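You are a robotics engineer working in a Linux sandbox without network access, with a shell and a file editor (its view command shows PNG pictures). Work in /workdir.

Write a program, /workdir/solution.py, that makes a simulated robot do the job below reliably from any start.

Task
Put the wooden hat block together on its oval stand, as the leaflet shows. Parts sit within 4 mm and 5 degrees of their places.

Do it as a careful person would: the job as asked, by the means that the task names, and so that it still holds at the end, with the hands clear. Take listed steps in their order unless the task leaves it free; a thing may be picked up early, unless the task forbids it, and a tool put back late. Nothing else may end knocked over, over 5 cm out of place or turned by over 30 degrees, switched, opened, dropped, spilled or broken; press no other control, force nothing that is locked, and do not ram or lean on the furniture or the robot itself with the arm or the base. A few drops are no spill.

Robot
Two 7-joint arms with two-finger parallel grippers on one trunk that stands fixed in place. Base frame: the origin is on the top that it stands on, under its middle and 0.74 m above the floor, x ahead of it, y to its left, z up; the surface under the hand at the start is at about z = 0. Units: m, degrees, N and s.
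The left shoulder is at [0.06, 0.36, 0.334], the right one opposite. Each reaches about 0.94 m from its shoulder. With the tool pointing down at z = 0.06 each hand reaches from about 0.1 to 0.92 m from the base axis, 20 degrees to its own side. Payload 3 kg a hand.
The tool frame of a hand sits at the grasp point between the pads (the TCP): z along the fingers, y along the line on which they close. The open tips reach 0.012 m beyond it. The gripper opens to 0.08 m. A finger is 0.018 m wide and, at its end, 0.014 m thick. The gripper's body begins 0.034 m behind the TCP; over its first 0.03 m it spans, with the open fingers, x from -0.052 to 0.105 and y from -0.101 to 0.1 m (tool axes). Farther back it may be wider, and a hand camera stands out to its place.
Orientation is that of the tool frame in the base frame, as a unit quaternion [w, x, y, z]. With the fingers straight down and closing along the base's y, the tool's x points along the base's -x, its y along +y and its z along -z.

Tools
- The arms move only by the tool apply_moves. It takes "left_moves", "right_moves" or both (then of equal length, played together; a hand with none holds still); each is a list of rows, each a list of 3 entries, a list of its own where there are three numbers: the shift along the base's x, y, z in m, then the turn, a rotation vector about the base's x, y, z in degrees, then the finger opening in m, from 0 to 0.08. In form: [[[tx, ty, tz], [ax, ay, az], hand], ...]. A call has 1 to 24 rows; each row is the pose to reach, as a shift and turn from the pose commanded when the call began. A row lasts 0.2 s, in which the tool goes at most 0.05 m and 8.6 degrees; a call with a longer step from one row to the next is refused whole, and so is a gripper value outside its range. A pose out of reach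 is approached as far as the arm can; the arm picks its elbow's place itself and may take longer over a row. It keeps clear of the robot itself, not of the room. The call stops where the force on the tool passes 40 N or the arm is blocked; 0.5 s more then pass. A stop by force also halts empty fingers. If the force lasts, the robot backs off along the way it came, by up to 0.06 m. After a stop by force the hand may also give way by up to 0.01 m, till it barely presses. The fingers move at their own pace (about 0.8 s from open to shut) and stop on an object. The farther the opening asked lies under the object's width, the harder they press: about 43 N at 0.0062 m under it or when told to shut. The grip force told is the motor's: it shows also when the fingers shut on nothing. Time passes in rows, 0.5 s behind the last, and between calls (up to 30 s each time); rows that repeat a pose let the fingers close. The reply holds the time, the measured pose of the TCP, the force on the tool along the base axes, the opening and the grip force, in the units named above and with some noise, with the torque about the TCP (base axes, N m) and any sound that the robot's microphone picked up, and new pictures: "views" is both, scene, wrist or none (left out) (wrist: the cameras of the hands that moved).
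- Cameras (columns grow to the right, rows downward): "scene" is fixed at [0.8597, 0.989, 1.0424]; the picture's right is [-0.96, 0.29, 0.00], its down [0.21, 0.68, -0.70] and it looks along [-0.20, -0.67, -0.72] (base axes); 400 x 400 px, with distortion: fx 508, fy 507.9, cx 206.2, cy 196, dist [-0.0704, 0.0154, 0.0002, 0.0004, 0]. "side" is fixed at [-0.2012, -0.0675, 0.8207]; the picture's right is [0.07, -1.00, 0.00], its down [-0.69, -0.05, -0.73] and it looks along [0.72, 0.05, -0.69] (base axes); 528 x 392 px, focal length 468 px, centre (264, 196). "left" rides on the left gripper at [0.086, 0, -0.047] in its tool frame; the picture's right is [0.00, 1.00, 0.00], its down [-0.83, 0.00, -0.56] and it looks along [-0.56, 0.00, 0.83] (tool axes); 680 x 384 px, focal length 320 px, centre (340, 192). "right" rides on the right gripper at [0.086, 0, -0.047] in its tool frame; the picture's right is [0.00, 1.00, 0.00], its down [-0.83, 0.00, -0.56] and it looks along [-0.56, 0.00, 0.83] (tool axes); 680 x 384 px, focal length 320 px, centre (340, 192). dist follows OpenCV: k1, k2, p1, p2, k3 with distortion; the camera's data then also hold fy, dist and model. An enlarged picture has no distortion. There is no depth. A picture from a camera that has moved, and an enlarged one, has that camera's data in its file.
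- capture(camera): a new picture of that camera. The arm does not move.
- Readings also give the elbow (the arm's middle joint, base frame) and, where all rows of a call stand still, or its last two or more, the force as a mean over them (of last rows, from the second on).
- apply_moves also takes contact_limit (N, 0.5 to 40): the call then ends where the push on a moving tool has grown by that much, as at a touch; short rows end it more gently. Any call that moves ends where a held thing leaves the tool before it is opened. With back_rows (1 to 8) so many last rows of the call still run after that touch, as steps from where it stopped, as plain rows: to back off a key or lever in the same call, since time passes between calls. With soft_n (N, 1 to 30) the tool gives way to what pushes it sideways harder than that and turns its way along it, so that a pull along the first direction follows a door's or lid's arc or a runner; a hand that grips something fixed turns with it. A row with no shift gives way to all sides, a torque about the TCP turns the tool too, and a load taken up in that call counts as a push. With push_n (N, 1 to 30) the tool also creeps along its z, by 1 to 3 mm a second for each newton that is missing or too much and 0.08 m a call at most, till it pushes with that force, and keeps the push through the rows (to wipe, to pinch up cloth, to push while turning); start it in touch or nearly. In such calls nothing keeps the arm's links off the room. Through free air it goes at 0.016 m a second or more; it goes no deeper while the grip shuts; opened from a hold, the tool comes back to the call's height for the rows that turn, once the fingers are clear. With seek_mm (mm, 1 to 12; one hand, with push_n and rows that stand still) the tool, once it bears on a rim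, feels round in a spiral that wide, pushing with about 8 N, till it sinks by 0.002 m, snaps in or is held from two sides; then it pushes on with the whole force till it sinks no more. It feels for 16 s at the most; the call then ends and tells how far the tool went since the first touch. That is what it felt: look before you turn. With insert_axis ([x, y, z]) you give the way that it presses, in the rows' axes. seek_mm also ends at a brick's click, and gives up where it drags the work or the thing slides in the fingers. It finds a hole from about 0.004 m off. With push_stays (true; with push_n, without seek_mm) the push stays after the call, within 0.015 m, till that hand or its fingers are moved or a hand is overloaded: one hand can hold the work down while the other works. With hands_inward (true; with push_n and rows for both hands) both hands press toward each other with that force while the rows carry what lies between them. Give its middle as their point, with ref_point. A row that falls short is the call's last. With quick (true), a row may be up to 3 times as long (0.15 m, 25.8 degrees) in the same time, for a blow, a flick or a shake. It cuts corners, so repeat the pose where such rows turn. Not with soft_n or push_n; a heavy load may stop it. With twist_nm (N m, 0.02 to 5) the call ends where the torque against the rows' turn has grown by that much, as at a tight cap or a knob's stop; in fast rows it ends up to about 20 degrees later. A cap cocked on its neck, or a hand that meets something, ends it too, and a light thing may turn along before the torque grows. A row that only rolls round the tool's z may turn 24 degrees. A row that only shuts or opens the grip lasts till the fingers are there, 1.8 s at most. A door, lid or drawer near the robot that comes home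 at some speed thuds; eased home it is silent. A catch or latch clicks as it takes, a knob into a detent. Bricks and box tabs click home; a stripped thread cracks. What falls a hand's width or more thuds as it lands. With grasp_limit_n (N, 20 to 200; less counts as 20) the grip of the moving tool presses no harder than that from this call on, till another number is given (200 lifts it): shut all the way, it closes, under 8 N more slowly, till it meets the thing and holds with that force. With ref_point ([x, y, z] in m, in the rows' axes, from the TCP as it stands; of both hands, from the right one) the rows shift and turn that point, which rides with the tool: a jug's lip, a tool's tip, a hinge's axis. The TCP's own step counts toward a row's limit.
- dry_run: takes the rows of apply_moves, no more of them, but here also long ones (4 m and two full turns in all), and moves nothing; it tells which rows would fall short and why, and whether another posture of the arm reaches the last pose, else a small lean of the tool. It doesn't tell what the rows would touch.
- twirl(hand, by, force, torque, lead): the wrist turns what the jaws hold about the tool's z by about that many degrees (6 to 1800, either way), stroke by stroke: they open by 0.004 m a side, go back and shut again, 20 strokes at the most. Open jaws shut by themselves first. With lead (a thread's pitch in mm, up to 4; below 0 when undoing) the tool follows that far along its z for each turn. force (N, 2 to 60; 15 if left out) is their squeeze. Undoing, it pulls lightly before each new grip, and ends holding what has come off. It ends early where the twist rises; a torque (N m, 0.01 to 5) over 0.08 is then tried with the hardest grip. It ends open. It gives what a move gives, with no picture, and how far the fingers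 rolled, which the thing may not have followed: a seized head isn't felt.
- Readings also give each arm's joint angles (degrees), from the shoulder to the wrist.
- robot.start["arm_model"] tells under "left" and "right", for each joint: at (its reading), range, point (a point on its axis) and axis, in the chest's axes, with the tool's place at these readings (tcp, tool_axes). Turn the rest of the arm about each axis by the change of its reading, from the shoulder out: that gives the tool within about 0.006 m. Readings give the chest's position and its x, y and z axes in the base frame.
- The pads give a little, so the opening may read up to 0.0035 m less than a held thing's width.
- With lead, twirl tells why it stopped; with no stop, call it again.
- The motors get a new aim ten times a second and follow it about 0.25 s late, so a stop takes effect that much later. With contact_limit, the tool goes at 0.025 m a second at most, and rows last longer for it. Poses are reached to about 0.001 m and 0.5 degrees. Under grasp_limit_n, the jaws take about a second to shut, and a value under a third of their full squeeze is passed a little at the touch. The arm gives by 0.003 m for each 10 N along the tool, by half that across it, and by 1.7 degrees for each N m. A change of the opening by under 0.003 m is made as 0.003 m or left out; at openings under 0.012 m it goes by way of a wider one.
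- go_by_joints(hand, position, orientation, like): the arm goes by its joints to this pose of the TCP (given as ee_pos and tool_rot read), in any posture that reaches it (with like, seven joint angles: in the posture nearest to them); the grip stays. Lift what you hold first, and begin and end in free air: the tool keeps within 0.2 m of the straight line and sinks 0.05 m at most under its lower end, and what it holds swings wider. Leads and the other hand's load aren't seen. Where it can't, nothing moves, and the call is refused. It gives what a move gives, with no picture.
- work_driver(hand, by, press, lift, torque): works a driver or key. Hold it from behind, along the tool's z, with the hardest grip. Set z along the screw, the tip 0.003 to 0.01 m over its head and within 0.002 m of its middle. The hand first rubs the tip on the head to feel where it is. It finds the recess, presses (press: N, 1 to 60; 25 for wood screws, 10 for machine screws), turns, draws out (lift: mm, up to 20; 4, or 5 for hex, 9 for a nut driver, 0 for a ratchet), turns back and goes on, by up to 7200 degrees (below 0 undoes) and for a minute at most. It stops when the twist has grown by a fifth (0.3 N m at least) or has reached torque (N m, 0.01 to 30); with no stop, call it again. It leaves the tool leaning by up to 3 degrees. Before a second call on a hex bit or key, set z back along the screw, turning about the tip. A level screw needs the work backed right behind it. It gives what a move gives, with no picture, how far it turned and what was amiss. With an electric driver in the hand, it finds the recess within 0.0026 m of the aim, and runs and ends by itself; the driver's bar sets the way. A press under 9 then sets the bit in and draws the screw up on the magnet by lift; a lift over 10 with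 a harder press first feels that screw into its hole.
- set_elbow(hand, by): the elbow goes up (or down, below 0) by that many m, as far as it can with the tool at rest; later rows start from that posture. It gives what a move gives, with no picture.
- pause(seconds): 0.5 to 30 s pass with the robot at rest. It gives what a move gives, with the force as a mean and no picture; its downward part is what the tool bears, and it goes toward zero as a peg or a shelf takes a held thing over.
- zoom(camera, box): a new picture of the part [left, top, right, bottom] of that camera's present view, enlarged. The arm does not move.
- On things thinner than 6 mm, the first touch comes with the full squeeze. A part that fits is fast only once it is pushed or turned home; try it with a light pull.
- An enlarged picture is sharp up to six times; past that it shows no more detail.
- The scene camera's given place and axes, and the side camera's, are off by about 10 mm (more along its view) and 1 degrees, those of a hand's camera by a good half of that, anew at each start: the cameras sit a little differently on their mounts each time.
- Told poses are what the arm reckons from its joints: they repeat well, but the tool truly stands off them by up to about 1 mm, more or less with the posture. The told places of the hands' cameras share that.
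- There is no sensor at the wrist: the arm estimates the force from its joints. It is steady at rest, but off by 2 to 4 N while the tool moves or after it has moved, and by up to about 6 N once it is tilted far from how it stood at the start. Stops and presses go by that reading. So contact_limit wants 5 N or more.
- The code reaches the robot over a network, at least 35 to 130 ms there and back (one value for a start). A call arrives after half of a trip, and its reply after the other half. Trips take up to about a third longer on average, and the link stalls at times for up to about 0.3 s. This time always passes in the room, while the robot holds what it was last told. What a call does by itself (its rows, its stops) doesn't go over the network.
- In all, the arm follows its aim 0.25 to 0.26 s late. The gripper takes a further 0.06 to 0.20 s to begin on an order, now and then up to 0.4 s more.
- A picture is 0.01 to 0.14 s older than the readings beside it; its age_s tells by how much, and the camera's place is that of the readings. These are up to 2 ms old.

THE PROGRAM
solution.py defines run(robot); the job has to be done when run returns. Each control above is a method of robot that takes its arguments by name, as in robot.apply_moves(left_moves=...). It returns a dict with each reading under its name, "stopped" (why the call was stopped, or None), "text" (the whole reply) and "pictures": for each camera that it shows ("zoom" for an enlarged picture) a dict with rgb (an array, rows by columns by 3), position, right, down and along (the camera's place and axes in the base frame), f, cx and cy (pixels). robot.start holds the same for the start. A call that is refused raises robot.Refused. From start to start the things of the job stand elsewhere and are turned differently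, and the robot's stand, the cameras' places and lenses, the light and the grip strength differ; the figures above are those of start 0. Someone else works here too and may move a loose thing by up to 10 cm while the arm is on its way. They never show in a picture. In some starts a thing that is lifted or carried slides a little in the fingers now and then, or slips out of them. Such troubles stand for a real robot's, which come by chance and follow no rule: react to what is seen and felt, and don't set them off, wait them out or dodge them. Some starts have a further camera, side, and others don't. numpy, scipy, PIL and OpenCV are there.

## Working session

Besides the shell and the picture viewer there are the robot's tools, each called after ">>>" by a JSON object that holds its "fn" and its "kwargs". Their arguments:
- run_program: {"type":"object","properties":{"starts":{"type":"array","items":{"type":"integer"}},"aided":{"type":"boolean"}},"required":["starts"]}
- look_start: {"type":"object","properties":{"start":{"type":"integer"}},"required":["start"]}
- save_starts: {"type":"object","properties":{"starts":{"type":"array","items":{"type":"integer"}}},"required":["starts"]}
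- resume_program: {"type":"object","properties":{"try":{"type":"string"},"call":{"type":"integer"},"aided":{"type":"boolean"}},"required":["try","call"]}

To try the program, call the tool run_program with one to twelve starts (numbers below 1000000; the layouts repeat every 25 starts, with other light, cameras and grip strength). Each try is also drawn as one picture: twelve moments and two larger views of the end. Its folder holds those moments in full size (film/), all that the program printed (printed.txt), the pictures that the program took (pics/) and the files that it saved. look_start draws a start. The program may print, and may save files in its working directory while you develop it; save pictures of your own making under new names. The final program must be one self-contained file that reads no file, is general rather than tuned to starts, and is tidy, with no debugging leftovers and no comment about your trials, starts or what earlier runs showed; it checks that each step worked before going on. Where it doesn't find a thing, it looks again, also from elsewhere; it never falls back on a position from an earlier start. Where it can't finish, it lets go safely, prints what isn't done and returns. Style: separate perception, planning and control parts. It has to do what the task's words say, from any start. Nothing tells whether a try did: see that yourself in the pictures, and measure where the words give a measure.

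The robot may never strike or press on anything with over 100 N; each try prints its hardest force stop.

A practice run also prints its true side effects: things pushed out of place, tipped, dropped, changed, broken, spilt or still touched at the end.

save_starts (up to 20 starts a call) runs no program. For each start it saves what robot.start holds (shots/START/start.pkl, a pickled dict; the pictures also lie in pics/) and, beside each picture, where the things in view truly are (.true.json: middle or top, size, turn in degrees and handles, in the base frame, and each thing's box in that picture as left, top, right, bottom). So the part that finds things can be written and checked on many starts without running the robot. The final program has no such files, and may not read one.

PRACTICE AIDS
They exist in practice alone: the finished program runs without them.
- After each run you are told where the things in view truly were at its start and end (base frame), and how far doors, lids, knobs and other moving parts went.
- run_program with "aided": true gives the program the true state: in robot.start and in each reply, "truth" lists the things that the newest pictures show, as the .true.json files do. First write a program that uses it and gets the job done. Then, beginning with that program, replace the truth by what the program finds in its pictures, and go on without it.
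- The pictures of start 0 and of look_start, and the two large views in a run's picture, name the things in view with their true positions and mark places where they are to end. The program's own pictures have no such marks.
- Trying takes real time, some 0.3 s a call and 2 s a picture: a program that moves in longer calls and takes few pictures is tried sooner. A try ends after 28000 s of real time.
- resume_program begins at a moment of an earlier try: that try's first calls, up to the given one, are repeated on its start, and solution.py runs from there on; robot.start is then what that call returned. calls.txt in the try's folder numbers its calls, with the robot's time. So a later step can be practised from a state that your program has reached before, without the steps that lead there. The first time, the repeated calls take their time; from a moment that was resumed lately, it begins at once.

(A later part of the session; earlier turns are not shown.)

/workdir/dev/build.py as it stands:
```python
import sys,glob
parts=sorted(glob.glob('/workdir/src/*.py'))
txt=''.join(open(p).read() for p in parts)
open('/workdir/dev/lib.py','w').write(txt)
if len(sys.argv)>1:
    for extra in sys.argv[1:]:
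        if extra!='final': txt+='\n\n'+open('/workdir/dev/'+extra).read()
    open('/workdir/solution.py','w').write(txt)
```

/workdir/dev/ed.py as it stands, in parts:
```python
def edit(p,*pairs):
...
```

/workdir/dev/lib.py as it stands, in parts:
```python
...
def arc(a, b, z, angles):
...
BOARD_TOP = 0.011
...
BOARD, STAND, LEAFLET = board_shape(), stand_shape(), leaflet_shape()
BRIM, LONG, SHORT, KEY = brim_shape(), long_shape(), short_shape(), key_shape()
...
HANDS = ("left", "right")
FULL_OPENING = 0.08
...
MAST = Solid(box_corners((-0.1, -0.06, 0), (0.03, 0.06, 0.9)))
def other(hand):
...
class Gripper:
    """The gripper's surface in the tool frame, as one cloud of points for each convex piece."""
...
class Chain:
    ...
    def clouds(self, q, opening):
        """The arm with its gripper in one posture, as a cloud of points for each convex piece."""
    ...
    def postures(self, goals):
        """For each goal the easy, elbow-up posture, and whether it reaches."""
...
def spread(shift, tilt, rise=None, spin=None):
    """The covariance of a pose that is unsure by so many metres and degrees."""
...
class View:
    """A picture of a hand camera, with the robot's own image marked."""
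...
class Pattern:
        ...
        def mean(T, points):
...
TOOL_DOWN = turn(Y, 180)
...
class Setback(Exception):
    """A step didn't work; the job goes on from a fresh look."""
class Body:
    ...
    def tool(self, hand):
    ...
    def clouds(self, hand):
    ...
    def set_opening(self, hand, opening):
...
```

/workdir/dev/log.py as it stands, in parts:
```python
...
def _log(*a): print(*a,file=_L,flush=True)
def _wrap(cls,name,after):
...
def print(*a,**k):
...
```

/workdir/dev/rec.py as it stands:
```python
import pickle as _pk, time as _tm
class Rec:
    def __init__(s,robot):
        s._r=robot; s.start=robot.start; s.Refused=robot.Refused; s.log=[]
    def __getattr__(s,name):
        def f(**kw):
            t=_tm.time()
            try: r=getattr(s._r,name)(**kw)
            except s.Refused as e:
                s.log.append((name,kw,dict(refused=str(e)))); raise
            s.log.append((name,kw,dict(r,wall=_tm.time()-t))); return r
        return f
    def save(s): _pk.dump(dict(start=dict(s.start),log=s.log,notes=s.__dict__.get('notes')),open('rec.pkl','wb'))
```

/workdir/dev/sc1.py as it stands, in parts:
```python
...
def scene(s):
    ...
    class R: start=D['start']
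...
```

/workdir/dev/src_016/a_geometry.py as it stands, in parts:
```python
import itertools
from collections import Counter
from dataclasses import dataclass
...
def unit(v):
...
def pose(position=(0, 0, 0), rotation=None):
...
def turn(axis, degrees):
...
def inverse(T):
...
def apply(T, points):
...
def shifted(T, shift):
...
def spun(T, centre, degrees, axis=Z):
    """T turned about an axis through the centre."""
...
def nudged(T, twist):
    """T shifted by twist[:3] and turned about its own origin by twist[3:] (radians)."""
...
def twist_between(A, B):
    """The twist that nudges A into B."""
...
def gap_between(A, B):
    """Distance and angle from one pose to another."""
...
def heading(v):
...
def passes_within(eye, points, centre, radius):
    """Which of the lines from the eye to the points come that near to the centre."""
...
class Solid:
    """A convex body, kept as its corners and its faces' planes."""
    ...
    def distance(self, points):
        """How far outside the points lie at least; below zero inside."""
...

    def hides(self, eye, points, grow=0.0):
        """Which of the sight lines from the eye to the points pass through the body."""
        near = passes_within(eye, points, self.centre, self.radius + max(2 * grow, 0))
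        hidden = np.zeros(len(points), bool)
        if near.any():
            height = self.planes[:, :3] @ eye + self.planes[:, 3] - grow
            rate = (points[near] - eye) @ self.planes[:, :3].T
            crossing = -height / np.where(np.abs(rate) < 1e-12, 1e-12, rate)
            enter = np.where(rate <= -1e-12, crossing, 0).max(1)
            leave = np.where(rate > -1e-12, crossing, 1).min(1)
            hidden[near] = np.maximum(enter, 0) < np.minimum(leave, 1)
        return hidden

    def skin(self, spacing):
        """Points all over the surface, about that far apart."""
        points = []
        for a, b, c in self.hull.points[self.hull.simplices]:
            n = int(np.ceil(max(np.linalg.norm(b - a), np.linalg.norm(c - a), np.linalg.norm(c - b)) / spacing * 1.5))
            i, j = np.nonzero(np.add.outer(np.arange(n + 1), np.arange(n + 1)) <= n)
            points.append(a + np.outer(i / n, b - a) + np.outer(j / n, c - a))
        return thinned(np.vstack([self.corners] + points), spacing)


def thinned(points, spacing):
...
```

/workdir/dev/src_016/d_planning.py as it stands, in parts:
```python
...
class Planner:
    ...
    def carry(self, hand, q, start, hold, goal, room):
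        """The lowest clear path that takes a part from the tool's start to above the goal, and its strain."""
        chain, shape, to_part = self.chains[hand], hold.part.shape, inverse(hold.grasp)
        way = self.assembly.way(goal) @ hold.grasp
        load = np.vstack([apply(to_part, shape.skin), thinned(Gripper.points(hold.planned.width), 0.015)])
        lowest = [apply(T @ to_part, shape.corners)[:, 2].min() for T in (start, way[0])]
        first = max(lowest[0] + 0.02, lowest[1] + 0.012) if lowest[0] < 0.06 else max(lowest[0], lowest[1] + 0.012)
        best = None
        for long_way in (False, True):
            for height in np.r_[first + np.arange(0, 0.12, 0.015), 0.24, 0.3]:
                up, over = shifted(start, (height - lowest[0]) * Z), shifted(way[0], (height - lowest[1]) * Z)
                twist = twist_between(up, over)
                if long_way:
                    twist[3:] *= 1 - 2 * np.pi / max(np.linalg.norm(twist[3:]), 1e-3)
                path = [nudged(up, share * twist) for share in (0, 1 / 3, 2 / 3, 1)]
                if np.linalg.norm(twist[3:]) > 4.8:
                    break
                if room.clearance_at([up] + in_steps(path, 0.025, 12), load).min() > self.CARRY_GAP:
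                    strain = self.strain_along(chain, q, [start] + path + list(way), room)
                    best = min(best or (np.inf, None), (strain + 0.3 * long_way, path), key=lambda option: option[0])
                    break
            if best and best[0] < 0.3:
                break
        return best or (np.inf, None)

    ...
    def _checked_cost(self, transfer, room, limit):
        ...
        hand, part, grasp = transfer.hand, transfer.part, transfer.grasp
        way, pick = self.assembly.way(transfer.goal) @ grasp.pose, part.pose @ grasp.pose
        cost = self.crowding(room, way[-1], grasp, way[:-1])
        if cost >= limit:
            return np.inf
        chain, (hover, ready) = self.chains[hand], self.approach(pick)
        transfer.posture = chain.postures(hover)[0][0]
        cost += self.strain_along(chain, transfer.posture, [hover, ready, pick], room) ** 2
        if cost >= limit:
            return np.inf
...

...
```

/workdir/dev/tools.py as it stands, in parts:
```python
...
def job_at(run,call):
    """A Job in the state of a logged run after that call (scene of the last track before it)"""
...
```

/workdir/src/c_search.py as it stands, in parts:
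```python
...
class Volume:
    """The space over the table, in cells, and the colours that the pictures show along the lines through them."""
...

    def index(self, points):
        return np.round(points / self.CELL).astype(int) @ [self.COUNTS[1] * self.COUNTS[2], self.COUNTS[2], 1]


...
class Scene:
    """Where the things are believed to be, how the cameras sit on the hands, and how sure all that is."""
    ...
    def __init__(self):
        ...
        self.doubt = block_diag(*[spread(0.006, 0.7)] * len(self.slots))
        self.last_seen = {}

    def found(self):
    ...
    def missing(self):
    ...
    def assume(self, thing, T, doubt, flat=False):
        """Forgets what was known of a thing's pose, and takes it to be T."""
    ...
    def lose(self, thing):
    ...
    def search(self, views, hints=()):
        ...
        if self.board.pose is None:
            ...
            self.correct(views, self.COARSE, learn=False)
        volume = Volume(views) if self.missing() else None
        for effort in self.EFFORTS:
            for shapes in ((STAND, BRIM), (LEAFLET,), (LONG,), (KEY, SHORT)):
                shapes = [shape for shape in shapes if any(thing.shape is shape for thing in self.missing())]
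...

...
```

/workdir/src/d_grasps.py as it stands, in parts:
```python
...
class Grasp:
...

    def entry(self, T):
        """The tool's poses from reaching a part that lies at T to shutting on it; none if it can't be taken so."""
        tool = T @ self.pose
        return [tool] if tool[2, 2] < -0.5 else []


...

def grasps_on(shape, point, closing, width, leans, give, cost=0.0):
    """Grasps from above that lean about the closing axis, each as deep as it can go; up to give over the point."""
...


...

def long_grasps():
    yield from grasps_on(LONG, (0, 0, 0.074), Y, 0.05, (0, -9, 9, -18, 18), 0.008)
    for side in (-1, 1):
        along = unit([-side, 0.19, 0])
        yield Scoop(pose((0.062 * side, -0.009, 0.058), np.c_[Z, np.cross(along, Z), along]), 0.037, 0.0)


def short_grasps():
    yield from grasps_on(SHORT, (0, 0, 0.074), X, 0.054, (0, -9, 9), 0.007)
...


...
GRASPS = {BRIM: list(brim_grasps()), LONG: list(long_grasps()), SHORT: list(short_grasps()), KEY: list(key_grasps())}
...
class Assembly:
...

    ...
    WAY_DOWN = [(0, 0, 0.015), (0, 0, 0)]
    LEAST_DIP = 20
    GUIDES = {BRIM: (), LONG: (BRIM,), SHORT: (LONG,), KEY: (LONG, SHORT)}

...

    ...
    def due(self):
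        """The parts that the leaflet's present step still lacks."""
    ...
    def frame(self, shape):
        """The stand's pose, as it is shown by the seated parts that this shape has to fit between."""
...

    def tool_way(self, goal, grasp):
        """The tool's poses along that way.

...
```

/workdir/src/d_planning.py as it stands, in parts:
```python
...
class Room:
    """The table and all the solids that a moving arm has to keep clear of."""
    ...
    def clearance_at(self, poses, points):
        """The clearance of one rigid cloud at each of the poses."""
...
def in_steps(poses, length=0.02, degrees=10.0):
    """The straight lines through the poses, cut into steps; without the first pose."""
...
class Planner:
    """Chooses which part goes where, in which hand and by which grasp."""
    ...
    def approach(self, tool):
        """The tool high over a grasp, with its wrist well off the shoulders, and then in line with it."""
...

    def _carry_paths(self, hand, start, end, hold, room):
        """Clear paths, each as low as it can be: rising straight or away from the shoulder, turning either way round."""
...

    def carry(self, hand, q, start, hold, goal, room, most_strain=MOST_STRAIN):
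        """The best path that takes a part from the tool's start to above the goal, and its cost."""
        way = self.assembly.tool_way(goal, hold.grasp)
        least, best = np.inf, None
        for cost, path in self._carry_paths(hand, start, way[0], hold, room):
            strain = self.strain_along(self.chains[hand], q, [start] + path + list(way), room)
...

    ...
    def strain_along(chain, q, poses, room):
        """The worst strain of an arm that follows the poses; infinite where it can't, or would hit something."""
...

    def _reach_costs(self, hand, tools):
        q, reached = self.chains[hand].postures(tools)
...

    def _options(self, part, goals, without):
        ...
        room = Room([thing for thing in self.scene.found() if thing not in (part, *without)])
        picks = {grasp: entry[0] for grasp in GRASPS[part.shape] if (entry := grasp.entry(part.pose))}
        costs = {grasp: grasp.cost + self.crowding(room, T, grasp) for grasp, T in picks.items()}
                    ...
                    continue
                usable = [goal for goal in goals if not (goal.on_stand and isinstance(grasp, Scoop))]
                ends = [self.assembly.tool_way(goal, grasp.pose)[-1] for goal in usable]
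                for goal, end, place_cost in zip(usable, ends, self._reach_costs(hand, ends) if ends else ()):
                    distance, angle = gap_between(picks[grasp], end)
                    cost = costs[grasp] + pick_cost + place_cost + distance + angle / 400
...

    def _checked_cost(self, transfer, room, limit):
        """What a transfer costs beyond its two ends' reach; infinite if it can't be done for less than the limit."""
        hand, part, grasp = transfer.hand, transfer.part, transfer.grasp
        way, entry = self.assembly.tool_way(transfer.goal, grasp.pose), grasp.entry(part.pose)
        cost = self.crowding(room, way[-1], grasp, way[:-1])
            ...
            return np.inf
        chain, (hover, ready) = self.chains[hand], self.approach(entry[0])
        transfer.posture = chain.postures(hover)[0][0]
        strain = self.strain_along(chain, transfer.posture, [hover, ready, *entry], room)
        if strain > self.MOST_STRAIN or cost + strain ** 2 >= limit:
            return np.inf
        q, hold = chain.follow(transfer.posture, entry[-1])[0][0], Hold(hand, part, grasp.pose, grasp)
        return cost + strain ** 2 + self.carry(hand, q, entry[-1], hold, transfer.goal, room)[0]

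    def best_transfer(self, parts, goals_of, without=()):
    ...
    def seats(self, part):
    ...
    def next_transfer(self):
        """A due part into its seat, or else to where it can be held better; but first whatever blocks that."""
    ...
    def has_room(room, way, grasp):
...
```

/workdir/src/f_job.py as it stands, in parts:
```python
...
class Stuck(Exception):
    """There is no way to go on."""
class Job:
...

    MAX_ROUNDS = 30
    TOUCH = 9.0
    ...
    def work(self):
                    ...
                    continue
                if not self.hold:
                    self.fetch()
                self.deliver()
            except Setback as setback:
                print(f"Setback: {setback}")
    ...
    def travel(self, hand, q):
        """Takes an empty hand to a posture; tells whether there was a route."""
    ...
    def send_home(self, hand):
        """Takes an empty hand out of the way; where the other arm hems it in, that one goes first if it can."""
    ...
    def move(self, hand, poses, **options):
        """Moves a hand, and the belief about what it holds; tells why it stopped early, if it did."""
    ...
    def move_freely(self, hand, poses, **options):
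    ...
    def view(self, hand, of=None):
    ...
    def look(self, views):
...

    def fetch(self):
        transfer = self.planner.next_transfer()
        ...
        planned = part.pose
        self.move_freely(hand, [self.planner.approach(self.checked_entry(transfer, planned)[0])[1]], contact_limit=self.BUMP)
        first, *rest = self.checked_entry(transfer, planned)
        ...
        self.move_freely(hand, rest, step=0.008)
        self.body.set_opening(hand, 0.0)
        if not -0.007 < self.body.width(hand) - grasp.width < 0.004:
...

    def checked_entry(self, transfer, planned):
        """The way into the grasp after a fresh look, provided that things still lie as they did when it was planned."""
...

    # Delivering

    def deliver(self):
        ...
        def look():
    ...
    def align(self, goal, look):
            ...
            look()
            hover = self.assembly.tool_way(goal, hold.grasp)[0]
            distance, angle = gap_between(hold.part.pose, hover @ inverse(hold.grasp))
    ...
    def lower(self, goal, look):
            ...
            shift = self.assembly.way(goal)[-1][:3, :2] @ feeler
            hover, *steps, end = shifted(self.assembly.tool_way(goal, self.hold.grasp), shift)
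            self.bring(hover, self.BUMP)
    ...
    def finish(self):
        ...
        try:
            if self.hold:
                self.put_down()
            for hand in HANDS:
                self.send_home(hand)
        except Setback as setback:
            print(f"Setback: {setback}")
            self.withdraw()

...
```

View /workdir/v/m.png

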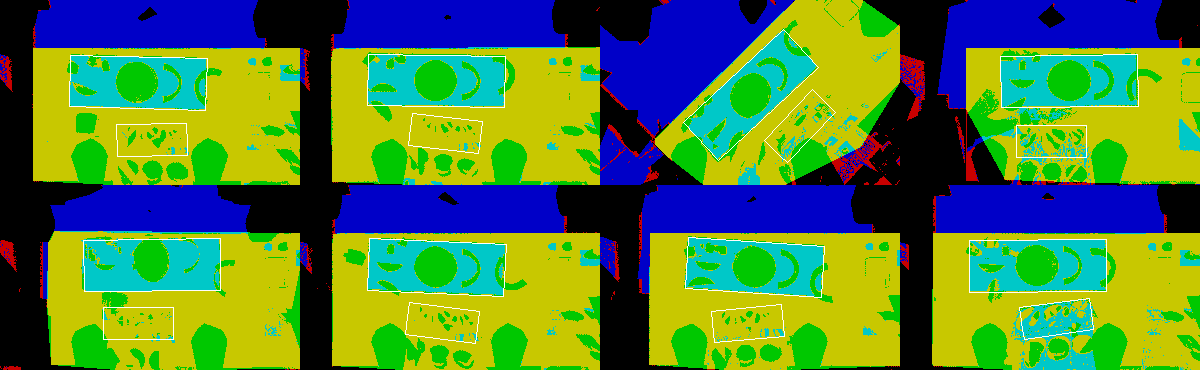

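```bash
cd /workdir/dev && export OMP_NUM_THREADS=1 OPENBLAS_NUM_THREADS=1 && rm -rf src_019 && cp -r ../src src_019 && cat > ../src/d_righting.py <<'E'


# ======================================================================================
# Planning: standing up a long piece that lies on its side, where it is too wide for the jaws
# ======================================================================================

@dataclass
class Stroke:
    """A move of the shut fingers against a lying piece: from just short of it on, and where that leaves the piece."""
    hand: str
    posture: np.ndarray
    tools: np.ndarray
    result: np.ndarray
    tips_up: bool


class Lying:
    """The long piece on its flat or its curved side, and how a fingertip can move it.

    Poses are those of a level frame on the floor under its centre of mass, with x toward its foot.
    """

    FOOT = 0.048
    RUN_UP = 0.012
    HAND = Gripper.points(0.0)
    # Where it can be pushed: the heading of the push, and how far to the left of the centre of mass that acts.
    SPOTS = [(180, side) for side in (0, -0.025, 0.025, -0.055, 0.055)] + [(0, side) for side in (0, -0.035, 0.035)]
    SPOTS += [(90, 0), (90, -0.03), (-90, 0), (-90, 0.03)]
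    TOOLS = [turn(Z, bearing) @ turn(Y, lean) @ turn(Z, roll) @ TOOL_DOWN for roll in range(0, 360, 30)
             for bearing, lean in [(0, 0), *itertools.product(range(0, 360, 30), (18, 36, 50))]]

    def __init__(self, up, height, gyration):
        """Which way its curved side faces, how high it is pushed, and how widely its weight rests on the floor."""
        self.rest = pose((self.FOOT, 0, LONG.high[1]), np.c_[-up * Y, up * Z, -X])
        self.body, self.height, self.gyration = Solid(apply(self.rest, LONG.corners)), height, gyration
        self.skin = self.body.skin(0.015)

    def touches(self, bearing, side):
        """The tool poses in which nothing but a fingertip touches the piece at that spot."""
        ahead, left = turn(Z, bearing)[:3, :2].T
        for T in self.TOOLS:
            cloud = apply(T, self.HAND)
            tip = cloud[self.HAND[:, 2] > 0.011]
            front = tip[tip @ (ahead - Z) > (tip @ (ahead - Z)).max() - 0.001].mean(0)
            shift = side * left + self.height * Z - 0.15 * ahead - front
            shift += self.body.entry(cloud + shift, ahead) * ahead
            gaps = self.body.distance(cloud + shift)
            if gaps[self.HAND[:, 2] < -0.012].min() > 0.003 and (cloud + shift)[:, 2].min() > 0.004:
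                yield shifted(T, shift), front + shift

    @cached_property
    def pushes(self):
        """For each push, the piece's path and the tool poses that it can be pushed with."""
        pushes = []
        for bearing, side in self.SPOTS:
            tools, points = map(np.array, zip(*self.touches(bearing, side)))
            ahead, left = turn(Z, bearing)[:3, :2].T
            pivot = -self.gyration ** 2 / (side or 1e-5) * left
            for length in (0.025, 0.06):
                angle = -np.sign(side or 1) * np.degrees(length / np.linalg.norm((points.mean(0) - pivot)[:2]))
                pushes.append((np.array([spun(np.eye(4), pivot, share * angle) for share in np.linspace(0, 1, 4)]), tools, ahead))
        return pushes
E
cat > tmp_e.py <<'E'
from ed import edit
edit('a_geometry.py',(('    def hides(self, eye, points, grow=0.0):','    def skin('),'''    def _crossing(self, origins, rays, grow=0.0):
        """At what share of each ray from its origin it enters the body, and at what it leaves."""
        height = origins @ self.planes[:, :3].T + self.planes[:, 3] - grow
        rate = rays @ self.planes[:, :3].T
        crossing = -height / np.where(np.abs(rate) < 1e-12, 1e-12, rate)
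        return np.where(rate <= -1e-12, crossing, -np.inf).max(1), np.where(rate > -1e-12, crossing, np.inf).min(1)

    def entry(self, points, direction):
        """How far the points can go in that direction till the first one touches the body."""
        enter, leave = self._crossing(points, direction)
        return enter[enter < leave].min(initial=np.inf)

    def hides(self, eye, points, grow=0.0):
        """Which of the sight lines from the eye to the points pass through the body."""
        near = passes_within(eye, points, self.centre, self.radius + max(2 * grow, 0))
        hidden = np.zeros(len(points), bool)
        if near.any():
            enter, leave = self._crossing(eye, points[near] - eye, grow)
            hidden[near] = np.maximum(enter, 0) < np.minimum(leave, 1)
        return hidden

'''))
E
cat ed.py; python tmp_e.py; grep -n "def skin" ../src/a_geometry.py; python build.py; cat > tmp_a.py <<'E'
from tools import *
print(len(LONG.solids[0].planes),len(Lying.HAND),len(Lying.TOOLS))
for L in (Lying(1,.016,.05),Lying(-1,.03,.025)):
    for s in L.SPOTS:
        t=time.time(); o=list(L.touches(*s)); print(s,len(o),round(time.time()-t,1),np.mean([p for _,p in o],0))
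E
python tmp_a.py
```

```text
def edit(p,*pairs):
    p='/workdir/src/'+p; s=open(p).read()
    for a,b in pairs:
        if isinstance(a,tuple):
            i=s.index(a[0]); j=s.index(a[1],i) if a[1] else len(s); s=s[:i]+b+s[j:]
        else:
            assert a in s,a; s=s.replace(a,b)
    open(p,'w').write(s)
128:    def skin(self, spacing):
303 1676 444
(180, 0) 20 0.9 [ 0.05  -0.     0.016]
(180, -0.025) 21 0.9 [0.05  0.025 0.016]
(180, 0.025) 21 0.9 [ 0.05  -0.025  0.016]
(180, -0.055) 113 0.9 [0.052 0.055 0.016]
(180, 0.055) 113 0.9 [ 0.052 -0.055  0.016]
(0, 0) 128 0.8 [-0.056  0.     0.016]
(0, -0.035) 137 0.9 [-0.054 -0.035  0.016]
(0, 0.035) 138 0.9 [-0.054  0.035  0.016]
(90, 0) 134 0.9 [-0.    -0.075  0.016]
(90, -0.03) 137 0.9 [ 0.03  -0.075  0.016]
(-90, 0) 133 0.9 [-0.     0.075  0.016]
(-90, 0.03) 137 0.8 [0.03  0.075 0.016]
(180, 0) 141 0.8 [ 0.052 -0.     0.03 ]
(180, -0.025) 144 0.9 [0.052 0.025 0.03 ]
(180, 0.025) 143 0.9 [ 0.052 -0.025  0.03 ]
(180, -0.055) 152 0.9 [0.052 0.055 0.03 ]
(180, 0.055) 151 0.9 [ 0.052 -0.055  0.03 ]
(0, 0) 147 0.9 [-0.059  0.     0.03 ]
(0, -0.035) 150 0.9 [-0.059 -0.035  0.03 ]
(0, 0.035) 150 0.9 [-0.059  0.035  0.03 ]
(90, 0) 142 0.9 [-0.    -0.088  0.03 ]
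(90, -0.03) 139 0.8 [ 0.03  -0.088  0.03 ]
(-90, 0) 142 0.8 [-0.     0.088  0.03 ]
(-90, 0.03) 142 0.8 [0.03  0.088 0.03 ]
```

```bash
cd /workdir/dev && export OMP_NUM_THREADS=1 OPENBLAS_NUM_THREADS=1 && cat > ../src/d_righting.py <<'E'


# ======================================================================================
# Planning: a long piece on its side is too wide for the jaws, so it is pushed with its
# foot against the board's edge, and tipped up over that edge
# ======================================================================================

@dataclass(eq=False)
class Push:
    """The poses that a lying piece goes through, and for each way of pointing the shut fingers, those of the tool."""
    motion: np.ndarray
    tools: np.ndarray
    tips_up: bool = False


@dataclass
class Stroke:
    """A push as one arm is to make it, and where that leaves the piece."""
    hand: str
    posture: np.ndarray
    tools: np.ndarray
    tips_up: bool
    result: np.ndarray


class Lying:
    """The long piece on its flat or its curved side, and how a fingertip can move it.

    Its poses are those of a level frame on the floor under its centre of mass, with x toward its foot.
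    """

    FOOT = 0.048
    RUN_UP = 0.012
    SQUEEZE = 0.002
    FIST = Gripper.points(0.0)
    # A spot to push on: the heading of the push, and how far to the left of the centre of mass it acts.
    CROWN = (0, 0)
    SPOTS = [CROWN, (0, -0.035), (0, 0.035), (180, 0), (180, -0.02), (180, 0.02), (180, -0.055), (180, 0.055),
             (90, 0), (90, -0.03), (-90, 0), (-90, 0.03)]
    POINTINGS = [turn(Z, bearing) @ turn(Y, lean) @ turn(Z, roll) @ TOOL_DOWN for roll in range(0, 360, 45)
                 for bearing, lean in [(0, 0), *itertools.product(range(0, 360, 45), (18, 34, 50))]]

    def __init__(self, up, height, gyration):
        """Takes the way that its curved side faces, the height to push at, and how widely its weight is spread."""
        self.rest = pose((self.FOOT, 0, LONG.high[1]), np.c_[-up * Y, up * Z, -X])
        self.solid, self.height, self.gyration = Solid(apply(self.rest, LONG.corners)), height, gyration
        self.skin = self.solid.skin(0.015)
        self.base = self.skin[self.skin[:, 2] < BOARD_TOP + 0.002]

    def _touching(self, T, ahead):
        """The tool brought up to the piece from behind T; None unless it is the fingers that meet it."""
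        T = shifted(T, -0.15 * ahead)
        T = shifted(T, min(self.solid.entry(apply(T, self.FIST), ahead), 0.3) * ahead)
        return T if self.solid.distance(apply(T, self.FIST[self.FIST[:, 2] < -0.03])).min() > 0.004 else None

    def _fingertip(self, T, ahead):
        """The foremost and lowest point of the fingers, in the tool's frame."""
        tips = self.FIST[self.FIST[:, 2] > 0.011]
        reach = apply(T, tips) @ (ahead - Z)
        return tips[reach > reach.max() - 0.001].mean(0)

    @cached_property
    def touches(self):
        touches = {}
        for bearing, side in self.SPOTS:
            ahead, left = turn(Z, bearing)[:3, :2].T
            tools = [shifted(T, side * left + self.height * Z - apply(T, self._fingertip(T, ahead))) for T in self.POINTINGS]
            tools = [self._touching(T, ahead) for T in tools if apply(T, self.FIST)[:, 2].min() > 0.004]
            touches[bearing, side] = np.array([T for T in tools if T is not None])
        return touches

    def push(self, spot, motion):
        """The tool runs up to the spot, and then goes along with the piece."""
        run_up = pose(-self.RUN_UP * turn(Z, spot[0])[:3, 0])
        return Push(np.array(motion), np.array([run_up, *motion]) @ self.touches[spot][:, None])

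    @cached_property
    def slides(self):
        """A push beside the centre of mass turns the piece about a point on the other side of it."""
        pushes = []
        for (bearing, side), length in itertools.product(self.SPOTS, (0.025, 0.06)):
            ahead, left = turn(Z, bearing)[:3, :2].T
            pivot = -self.gyration ** 2 / (side or 1e-5) * left
            lever = self.touches[bearing, side][:, :2, 3].mean(0) - pivot[:2]
            angle = np.degrees(length / np.linalg.norm(lever)) * np.sign(pivot @ left)
            pushes.append(self.push((bearing, side), [spun(np.eye(4), pivot, a) for a in np.linspace(0, angle, 4)]))
        return pushes

    @cached_property
    def tip_up(self):
        """The fingertip squeezes the piece against the edge and lifts it round; a leaning tool straightens meanwhile."""
        shares, paths = np.linspace(0, 1, 10), []
        motion = np.array([spun(np.eye(4), self.FOOT * X + BOARD_TOP * Z, 90 * share, Y) for share in shares])
        for first in self.touches[self.CROWN]:
            tip, lean = apply(first, self._fingertip(first, X)), np.degrees(np.arctan2(first[0, 2], -first[2, 2]))
            touching = [self._touching(spun(first, tip, share * (max(lean, 0) - 90), Y), X) for share in shares]
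            if all(T is not None for T in touching):
                paths.append([shifted(first, -self.RUN_UP * X), *motion @ shifted(np.array(touching), self.SQUEEZE * X)])
        return Push(motion, np.array(paths), tips_up=True)


class Righter:
    """Searches for the fewest pushes that stand a lying long piece on the board."""

    FLAT_DOWN, CURVE_DOWN = Lying(1, 0.016, 0.05), Lying(-1, 0.03, 0.028)
    MOST_TRIALS = 600
    COARSE_FIST = thinned(Lying.FIST, 0.012)

    def __init__(self, planner, part):
        self.planner, self.scene = planner, planner.scene
        self.lying = self.FLAT_DOWN if part.pose[2, 1] > 0 else self.CURVE_DOWN
        middle = apply(part.pose, Lying.FOOT * Z) - LONG.high[1] * Z
        self.start = pose(middle) @ turn(Z, heading(-part.pose[:3, 2]))
        self.rooms = {hand: planner.router.room(hand, (part,), other_at_home=True) for hand in HANDS}
        self.obstacles = Room([thing for thing in self.scene.found() if thing not in (part, self.scene.board)],
                              [MAST] + [Solid(planner.router.body.clouds(hand)[0]) for hand in HANDS])
        halves = np.tile(BOARD.high[:2], 2)
        self.edges = [(self.scene.board.pose @ turn(Z, 90 * i) @ pose(-halves[i] * X), halves[i - 1]) for i in range(4)]

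    @staticmethod
    def is_lying(part):
        return part.shape is LONG and part.pose is not None and abs(part.pose[2, 1]) > 0.8

    def _on_board(self, points):
        """How far inside the board's outline the points are."""
        return (BOARD.high[:2] - np.abs(apply(inverse(self.scene.board.pose), points)[..., :2])).min(-1)

    def _has_way(self, start, push):
        """Whether the piece stays on the table, meets nothing, and doesn't have to climb onto the board."""
        poses = start @ push.motion
        gaps = self.obstacles.clearance_at(shifted(poses, 0.008 * Z), self.lying.skin)
        overlaps = np.array([self._on_board(apply(T, self.lying.base)).max() for T in poses])
        climbs = self._on_board(start[:3, 3]) < 0 and overlaps.max() > max(overlaps[0], 0) + 0.006 and not push.tips_up
        return not climbs and gaps.min() > min(0.005, gaps[0] - 0.001) and self.scene.table.distance(poses[-1, :3, 3]) < -0.08

    def _stroke(self, start, push):
        """The easiest way for an arm to make the push, or None."""
        if not self._has_way(start, push):
            return None
        paths, options = start @ push.tools, []
        for hand in HANDS:
            gaps = self.rooms[hand].clearance_at(paths[:, [0, -1]], self.COARSE_FIST).reshape(-1, 2).min(1)
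            clear = paths[gaps > 0.003]
            costs = self.planner.reach_costs(hand, clear[:, [0, -1]]).reshape(-1, 2).sum(1) if len(clear) else []
            options += [(cost + path[0, 2, 2], hand, path) for cost, path in zip(costs, clear) if cost < np.inf]
        for _, hand, path in sorted(options, key=lambda option: option[0])[:10]:
            way = [*self.planner.approach(path[0]), *path, *self.planner.approach(path[-1])[::-1]]
            chain, room = self.planner.chains[hand], self.rooms[hand]
            (q,), _ = chain.postures(way[0])
            if (room.clearance_at(in_steps(way), Lying.FIST).min() > 0.003
                    and self.planner.strain_along(chain, q, way, room) < Planner.MOST_STRAIN):
                return Stroke(hand, q, path, push.tips_up, start @ push.motion[-1] @ self.lying.rest)
        return None

    def _dockings(self, start):
        """With its foot near an edge, the push that brings it flush; or, once it is, the one that tips it up."""
        for edge, half in self.edges:
            local = inverse(edge) @ start
            yaw = heading(local[:3, 0])
            corner = apply(local, (Lying.FOOT, -np.sign(yaw) * self.lying.base[:, 1].max(), 0))
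            gap = -corner[0] / np.cos(np.radians(yaw))
            touching = local @ pose(gap * X)
            flush = spun(touching, corner + gap * local[:3, 0], -yaw)
            if abs(yaw) < 25 and -0.004 < gap < 0.06 and abs(flush[1, 3]) < half - 0.04:
                if abs(yaw) < 3 and gap < 0.004:
                    yield edge @ shifted(flush, -flush[2, 3] * Z), self.lying.tip_up
                else:
                    yield start, self.lying.push(Lying.CROWN, inverse(local) @ [local, touching, flush])

    def _berths(self):
        """The poses against the board's edges from which the piece can be tipped up."""
        poses = [edge @ pose((-Lying.FOOT, y, 0)) for edge, half in self.edges for y in np.arange(0.05 - half, half - 0.04, 0.03)]
        return [T for T in poses if gap_between(T, self.start)[0] < 0.45 and self._stroke(T, self.lying.tip_up)]

    def next_stroke(self):
        berths = self._berths()
        order, seen, frontier = itertools.count(), set(), []

        def branch(pose_now, pushes_so_far, first):
            for start, push in [*self._dockings(pose_now), *((pose_now, push) for push in self.lying.slides)]:
                end = start @ push.motion[-1]
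                to_go = min(distance + angle / 900 for distance, angle in (gap_between(end, T) for T in berths))
                guess = pushes_so_far + (-np.inf if push.tips_up else 35 * to_go)
                heapq.heappush(frontier, (guess, next(order), start, push, pushes_so_far + 1, first))

        if berths:
            branch(self.start, 0, None)
        for _ in range(self.MOST_TRIALS):
            if not frontier:
                break
            _, _, start, push, count, first = heapq.heappop(frontier)
            end = start @ push.motion[-1]
            cell = (*np.round(end[:2, 3] / 0.012), round(heading(end[:3, 0]) / 8), len(push.motion))
            if cell not in seen and (stroke := self._stroke(start, push)):
                if push.tips_up:
                    return first or stroke
                seen.add(cell)
                floor = BOARD_TOP * (self._on_board(end[:3, 3]) > 0)
                branch(shifted(end, (floor - end[2, 3]) * Z), count, first or stroke)
        return None
E
cat > tmp_e.py <<'E'
from ed import edit
edit('a_geometry.py',('import itertools\n','import heapq\nimport itertools\n'))
edit('d_grasps.py',(('\n    def entry(self, T):\n        """The tool\'s poses from','def grasps_on'),'\n\n'),
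(('def long_grasps():','def short_grasps'),'''def long_grasps():
    yield from grasps_on(LONG, (0, 0, 0.074), Y, 0.05, (0, -9, 9, -18, 18), 0.008)


'''),
('    LEAST_DIP = 20\n',''),
(('\n    def tool_way(',None),''))
edit('d_planning.py',
('self.assembly.tool_way(goal, hold.grasp)','self.assembly.way(goal) @ hold.grasp'),
('_reach_costs','reach_costs'),
("picks = {grasp: entry[0] for grasp in GRASPS[part.shape] if (entry := grasp.entry(part.pose))}","picks = {grasp: T for grasp in GRASPS[part.shape] if (T := part.pose @ grasp.pose)[2, 2] < -0.5}"),
(("                usable = [goal for goal in goals if not (goal.on","                    distance, angle = gap_between(picks"),'''                ends = [self.assembly.way(goal)[-1] @ grasp.pose for goal in goals]
                for goal, end, place_cost in zip(goals, ends, self.reach_costs(hand, ends)):
'''),
("way, entry = self.assembly.tool_way(transfer.goal, grasp.pose), grasp.entry(part.pose)","way, pick = self.assembly.way(transfer.goal) @ grasp.pose, part.pose @ grasp.pose"),
("self.approach(entry[0])","self.approach(pick)"),("[hover, ready, *entry]","[hover, ready, pick]"),("entry[-1]","pick"),
(("    def _carry_paths(","    def carry("),'''    def _carry_paths(self, start, end, hold, room):
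        """Clear paths, each as low as it can be, turning either way round."""
        shape, to_part = hold.part.shape, inverse(hold.grasp)
        load = np.vstack([apply(to_part, shape.skin), thinned(Gripper.points(hold.planned.width), 0.015)])
        lowest = [apply(T @ to_part, shape.corners)[:, 2].min() for T in (start, end)]
        first = max(lowest[0] + 0.02 * (lowest[0] < 0.06), lowest[1] + 0.012)
        for long_way in (False, True):
            for height in np.r_[first + np.arange(0, 0.12, 0.015), 0.24, 0.3]:
                up, over = shifted(start, (height - lowest[0]) * Z), shifted(end, (height - lowest[1]) * Z)
                twist = twist_between(up, over)
                if long_way:
                    twist[3:] *= 1 - 2 * np.pi / max(np.linalg.norm(twist[3:]), 1e-3)
                if np.linalg.norm(twist[3:]) > 4.8:
                    break
                path = [nudged(up, share * twist) for share in (0, 1 / 3, 2 / 3, 1)]
                if room.clearance_at([up] + in_steps(path, 0.025, 12), load).min() > self.CARRY_GAP:
                    yield 0.3 * long_way + 2 * (height - first), path
                    break

'''),
("self._carry_paths(hand, start,","self._carry_paths(start,"))
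edit('c_search.py',
('''    def index(self, points):''','''    def table(self):
        """The space over and under the table."""
        outline = np.argwhere(self.table_top) * self.CELL + self.LOW[:2]
        return Solid(np.vstack([np.c_[outline, np.full(len(outline), z)] for z in (-1, 1)]))

    def index(self, points):'''),
("        self.last_seen = {}\n","        self.last_seen, self.table = {}, None\n"),
("        volume = Volume(views) if self.missing() else None\n","        volume = Volume(views) if self.missing() else None\n        self.table = self.table or volume.table()\n"))
edit('f_job.py',
("MAX_ROUNDS = 30","MAX_ROUNDS = 60"),
('''                if not self.hold:
                    self.fetch()
                self.deliver()
''','''                if self.hold:
                    self.deliver()
                elif transfer := self.planner.next_transfer():
                    self.fetch(transfer)
                else:
                    self.stand_up()
'''),
(("    def fetch(self):","        hand, part, grasp = transfer.hand"),"    def fetch(self, transfer):\n"),
(("        self.move_freely(hand, [self.planner.approach(self.checked_entry","        self.body.set_opening(hand, 0.0)"),'''        self.move_freely(hand, [self.planner.approach(self.checked_pick(transfer, planned))[1]], contact_limit=self.BUMP)
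        pick = self.checked_pick(transfer, planned)
        self.move_freely(hand, [self.planner.approach(pick)[1], pick], contact_limit=self.BUMP)
'''),
(("    def checked_entry(","    # Delivering"),'''    def checked_pick(self, transfer, planned):
        """The tool's pose for the grasp after a fresh look, provided that things still lie as when it was planned."""
        hand, part, grasp = transfer.hand, transfer.part, transfer.grasp
        self.check_unmoved(hand, part, planned)
        pick = part.pose @ grasp.pose
        if not self.planner.has_room(self.router.room(hand, (part,)), [*self.planner.approach(pick), pick], grasp):
            raise Setback(f"things round the {part.shape.name} have moved")
        return pick

    def check_unmoved(self, hand, part, planned):
        self.look([self.view(hand)])
        distance, angle = gap_between(planned, part.pose)
        if distance > 0.01 or angle > 8:
            raise Setback(f"the {part.shape.name} has moved")

    # Standing up what has fallen over

    def stand_up(self):
        """Makes the next push toward standing up a lying long piece, and looks where that leaves it."""
        for part in filter(Righter.is_lying, self.scene.parts):
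            if stroke := Righter(self.planner, part).next_stroke():
                break
        else:
            raise Stuck(f"there is no way to take hold of the {self.assembly.due()[0].shape.name}")
        hand, (run_up, *tools) = stroke.hand, stroke.tools
        self.send_home(other(hand))
        if not self.travel(hand, stroke.posture):
            raise Setback(f"the {hand} arm has no route to the {part.shape.name}")
        self.check_unmoved(hand, part, part.pose)
        self.body.set_opening(hand, 0.0)
        self.move_freely(hand, [self.planner.approach(run_up)[1], run_up], contact_limit=self.BUMP)
        self.scene.assume(part, stroke.result, Scene.ANYHOW)
        if stroke.tips_up:
            self.tip_up(hand, run_up, tools)
        else:
            self.move(hand, tools, step=0.01, contact_limit=self.TOUCH)
            self.move(hand, [self.body.tool(hand) @ inverse(tools[0]) @ run_up])
        self.move_freely(hand, self.planner.approach(self.body.tool(hand))[::-1], step=0.015)
        self.body.set_opening(hand, FULL_OPENING)
        self.scene.lose(part)

    def tip_up(self, hand, run_up, arc):
        """Feels where the piece bears on the board's edge, and from there takes its crown up and over."""
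        ahead = unit((arc[0] - run_up)[:3, 3])
        if self.move(hand, [shifted(arc[0], 0.006 * ahead)], step=0.004, contact_limit=self.TOUCH):
            offset = ahead @ (self.body.tool(hand) - arc[0])[:3, 3] + Lying.SQUEEZE
            self.move(hand, shifted(np.array(arc), offset * ahead), step=0.006)

'''),
("self.assembly.tool_way(goal, hold.grasp)[0]","self.assembly.way(goal)[0] @ hold.grasp"),
("self.assembly.tool_way(goal, self.hold.grasp)","self.assembly.way(goal) @ self.hold.grasp"))
E
python tmp_e.py; python build.py; cat > t9.py <<'E'
from sc1 import *
import sys
def with_table(job,run):
    D,shots=load(f'../runs/{run}/rec.pkl')
    job.scene.table=Volume([View(x['pic'],job.scene.mounts[x['cam']],x['clouds']) for x in shots[:8]]).table()
    return job
def case(name):
    if name=='1':
        job=with_table(scene('011_start1'),'011_start1'); A=job.assembly
        part=[p for p in job.scene.parts if Righter.is_lying(p)][0]
        for p,seat in zip(job.scene.parts[:2],A.seats[BRIM]): p.pose=job.scene.stand.pose@seat.pose
        [p for p in job.scene.parts if p.shape is LONG and p is not part][0].pose=job.scene.stand.pose@A.seats[LONG][0].pose
        return job
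    run,call=name.split(':'); job=with_table(job_at(run,int(call)),run)
    import os
    if os.path.exists(f'../runs/{run}/x{call}.pkl'):
        for t,T in zip(job.scene.things,pickle.load(open(f'../runs/{run}/x{call}.pkl','rb'))[1]): t.pose=T
    return job
def simulate(job,part,verbose=True,noise=0,rng=np.random.default_rng(0)):
    o=''
    for i in range(16):
        t=time.time(); R=Righter(job.planner,part); s=R.next_stroke()
        if verbose and not i: print('berths',[(T[:2,3].round(2).tolist()) for T in R._berths()])
        if s is None: return o+f' NONE {time.time()-t:.0f}s'
        if verbose: print(R.start[:3,3],round(heading(R.start[:3,0])),s.hand,'tip' if s.tips_up else len(s.tools),s.tools[0,:3,3],s.tools[0,:3,2].round(1),'->',s.tools[-1,:3,3],f'{time.time()-t:.0f}s',flush=True)
        o+=f'{s.hand[0]}{time.time()-t:.0f} '
        if s.tips_up: part.pose=s.result; return o+'UP '+str(bool(job.planner.best_transfer([part],job.planner.seats)))
        m=apply(s.result,Lying.FOOT*Z); floor=BOARD_TOP*(R._on_board(m)>0)
        part.pose=shifted(s.result,(floor+.025-m[2])*Z)
        if noise and len(s.tools)==5: part.pose=spun(shifted(part.pose,rng.normal(size=3)*[.003,.003,0]),m,rng.normal()*4)
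    return o+'LOOP'
if __name__=='__main__':
    for name in sys.argv[1:]:
        job=case(name); part=[p for p in job.scene.parts if Righter.is_lying(p)][0]
        print(name,simulate(job,part))
E
(python t9.py 019_start8:94 019_start12:124 > /tmp/a.txt 2>&1 &  python t9.py 1 > /tmp/b.txt 2>&1; wait); cat /tmp/a.txt /tmp/b.txt
```

```text
berths [[0.42, 0.53], [0.45, 0.53], [0.31, 0.26], [0.31, 0.29]]
[ 0.279  0.378 -0.001] -5 left 5 [0.358 0.426 0.034] [-0.6  0.1 -0.8] -> [0.327 0.442 0.034] 30s
[0.275 0.378 0.   ] 9 left 5 [0.249 0.49  0.045] [-0.4 -0.6 -0.6] -> [0.261 0.419 0.045] 10s
[0.285 0.319 0.   ] 9 left 5 [0.305 0.44  0.038] [-0.6 -0.1 -0.8] -> [0.357 0.39  0.038] 9s
[0.284 0.305 0.   ] -20 right 4 [0.206 0.324 0.046] [-0.3 -0.1 -1. ] -> [0.247 0.272 0.046] 4s
[0.314 0.28  0.   ] -1 right tip [0.235 0.272 0.045] [-0.2 -0.2 -1. ] -> [0.375 0.269 0.128] 4s
019_start8:94 l30 l10 l9 r4 r4 UP True
berths [[0.43, 0.54], [0.46, 0.54], [0.49, 0.54], [0.52, 0.54], [0.33, 0.44]]
[0.298 0.456 0.006] -45 left 5 [0.392 0.438 0.03 ] [-0.3 -0.  -1. ] -> [0.358 0.501 0.03 ] 14s
[0.278 0.468 0.   ] -16 left 4 [0.2   0.5   0.024] [-0.2 -0.5 -0.8] -> [0.254 0.455 0.024] 4s
[0.326 0.444 0.   ] -1 left tip [0.242 0.455 0.024] [-0.  -0.6 -0.8] -> [0.363 0.453 0.128] 4s
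019_start12:124 l14 l4 l4 UP True
berths [[0.42, 0.44], [0.45, 0.44]]
[ 0.321  0.226 -0.   ] 0 right 5 [0.323 0.108 0.042] [-0. -0. -1.] -> [0.322 0.18  0.042] 58s
[0.32  0.286 0.   ] 0 right 5 [0.322 0.168 0.042] [-0. -0. -1.] -> [0.321 0.24  0.042] 46s
[0.32  0.346 0.   ] 0 right 5 [0.322 0.228 0.042] [-0. -0. -1.] -> [0.321 0.3   0.042] 44s
[0.319 0.406 0.   ] 0 left 5 [0.226 0.45  0.045] [-0.4 -0.4 -0.8] -> [0.259 0.47  0.045] 41s
[0.325 0.405 0.   ] -15 left 5 [0.247 0.473 0.045] [-0.5 -0.3 -0.8] -> [0.284 0.483 0.045] 18s
[0.331 0.403 0.   ] -30 right 5 [0.278 0.299 0.04 ] [-0.3  0.2 -1. ] -> [0.315 0.361 0.04 ] 13s
[0.361 0.455 0.   ] -31 left 5 [0.301 0.53  0.045] [-0.3 -0.5 -0.8] -> [0.373 0.529 0.045] 11s
[0.371 0.444 0.   ] -68 right 5 [0.38  0.363 0.037] [-0.1  0.3 -1. ] -> [0.353 0.386 0.037] 9s
[0.368 0.455 0.   ] -84 left 5 [0.251 0.451 0.038] [ 0.1 -0.6 -0.8] -> [0.323 0.459 0.038] 4s
[0.428 0.461 0.   ] -84 left 4 [0.422 0.55  0.042] [ 0. -0. -1.] -> [0.437 0.52  0.042] 2s
[0.434 0.443 0.   ] -89 left tip [0.44  0.533 0.044] [-0.2  0.2 -1. ] -> [0.441 0.389 0.126] 2s
1 r58 r46 r44 l41 l18 r13 l11 r9 l4 l2 l2 UP True
```

```bash
cd /workdir/dev && cat >> log.py <<'E'
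def _ns(s,r,t):
    _log(f'STROKE {t:.0f}s',s.start[:3,3].round(3).tolist(),round(heading(s.start[:3,0])),'FD' if s.lying is s.FLAT_DOWN else 'CD',r and f"{r.hand} {'TIP' if r.tips_up else len(r.tools)} {r.tools[0,:3,3].round(3).tolist()} z{r.tools[0,:3,2].round(1).tolist()} => {apply(r.result,.048*Z).round(3).tolist()} {round(heading(-r.result[:3,2]))}")
_wrap(Righter,'next_stroke',_ns)
E
python build.py rec.py log.py && python -c "import ast;ast.parse(open('../solution.py').read())"
```

```text
(no output)
```

>>> {"fn": "run_program", "kwargs": {"starts": [8,12,1]}}

```text
start 8: the program ran to its end; ended at 1230 s after 578 calls; force stops 0; side effects: none; picture: runs/022_start8/film.png
truly, at the start (base frame, m): oval block stand middle [0.512, 0.073, 0.03], turned 89.0 degrees; brim half middle [0.507, -0.135, 0.026], turned -91.0 degrees; brim half middle [0.502, -0.33, 0.026], turned 64.0 degrees; long crown piece middle [0.277, 0.379, 0.025], turned 84.0 degrees; long crown piece middle [0.465, 0.392, 0.063], turned 69.0 degrees; short crown piece middle [0.602, 0.261, 0.063], turned 93.0 degrees; short crown piece middle [0.634, 0.349, 0.063], turned 62.0 degrees; key piece middle [0.591, 0.46, 0.073], turned -103.0 degrees; hat board middle [0.512, 0.073, 0.006], turned 89.0 degrees
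truly, at the end (base frame, m): oval block stand middle [0.513, 0.073, 0.03], turned 88.0 degrees; brim half middle [0.51, 0.006, 0.042], turned -92.0 degrees; brim half middle [0.514, 0.14, 0.042], turned 88.0 degrees; long crown piece middle [0.563, 0.072, 0.079], turned -92.0 degrees; long crown piece middle [0.462, 0.074, 0.079], turned 88.0 degrees; short crown piece middle [0.514, 0.138, 0.079], turned 89.0 degrees; short crown piece middle [0.511, 0.009, 0.079], turned -92.0 degrees; key piece middle [0.512, 0.073, 0.089], turned -92.0 degrees; yellow scrap tray middle [0.48, -0.655, 0.013], turned 90.0 degrees
Setback: the long crown piece isn't in its seat
Setback: go_by_joints was refused: it found no way there; nothing moved
The hat block is put together.

start 12: the program ran to its end; ended at 492 s after 270 calls; force stops 0; side effects: hat key on the floor; picture: runs/022_start12/film.png
truly, at the start (base frame, m): oval block stand middle [0.524, 0.081, 0.03], turned 89.0 degrees; brim half middle [0.521, -0.128, 0.026], turned -91.0 degrees; brim half middle [0.564, -0.331, 0.026], turned -78.0 degrees; long crown piece middle [0.357, 0.396, 0.061], turned -133.0 degrees; long crown piece middle [0.485, 0.392, 0.063], turned -90.0 degrees; short crown piece middle [0.65, 0.281, 0.063], turned 168.0 degrees; short crown piece middle [0.618, 0.355, 0.063], turned 86.0 degrees; key piece middle [0.649, 0.484, 0.073], turned 140.0 degrees; hat board middle [0.524, 0.081, 0.006], turned 89.0 degrees
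truly, at the end (base frame, m): oval block stand middle [0.524, 0.081, 0.03], turned 89.0 degrees; brim half middle [0.524, 0.014, 0.042], turned -91.0 degrees; brim half middle [0.526, 0.148, 0.042], turned 89.0 degrees; long crown piece middle [0.474, 0.08, 0.079], turned 90.0 degrees; long crown piece middle [0.576, 0.08, 0.079], turned -90.0 degrees; short crown piece middle [0.525, 0.145, 0.079], turned 89.0 degrees; short crown piece middle [0.525, 0.017, 0.079], turned -90.0 degrees; key piece middle [0.902, 0.452, -0.709], turned 32.0 degrees; yellow scrap tray middle [0.48, -0.655, 0.013], turned 90.0 degrees
Setback: the long crown piece slipped out of the fingers
Setback: the brim half is no longer where it was
Setback: the key piece slipped out of the fingers
Not done: can't find the key piece. Not in place: key piece

start 1: the program ran to its end; ended at 3363 s after 1529 calls; force stops 0; side effects: none; picture: runs/022_start1/film.png
truly, at the start (base frame, m): oval block stand middle [0.553, -0.012, 0.03], turned 4.0 degrees; brim half middle [0.584, -0.243, 0.026], turned -89.0 degrees; brim half middle [0.463, -0.424, 0.026], turned 74.0 degrees; long crown piece middle [0.319, 0.225, 0.025], turned 91.0 degrees; long crown piece middle [0.511, 0.26, 0.063], turned 89.0 degrees; short crown piece middle [0.611, 0.176, 0.063], turned 95.0 degrees; short crown piece middle [0.673, 0.254, 0.063], turned -62.0 degrees; key piece middle [0.588, 0.351, 0.073], turned -179.0 degrees; hat board middle [0.528, -0.015, 0.006], turned 91.0 degrees; leaflet middle [0.18, 0.066, 0.133], turned 90.0 degrees
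truly, at the end (base frame, m): oval block stand middle [0.553, -0.012, 0.03], turned 4.0 degrees; brim half middle [0.486, -0.016, 0.042], turned -176.0 degrees; brim half middle [0.619, -0.007, 0.042], turned 4.0 degrees; long crown piece middle [0.414, 0.448, 0.025], turned 4.0 degrees; long crown piece middle [0.549, 0.039, 0.079], turned 4.0 degrees; short crown piece middle [0.611, 0.176, 0.063], turned 95.0 degrees; short crown piece middle [0.673, 0.254, 0.063], turned -62.0 degrees; key piece middle [0.588, 0.351, 0.073], turned -179.0 degrees
Not done: too many setbacks. Not in place: long crown piece, short crown piece, short crown piece, key piece
```

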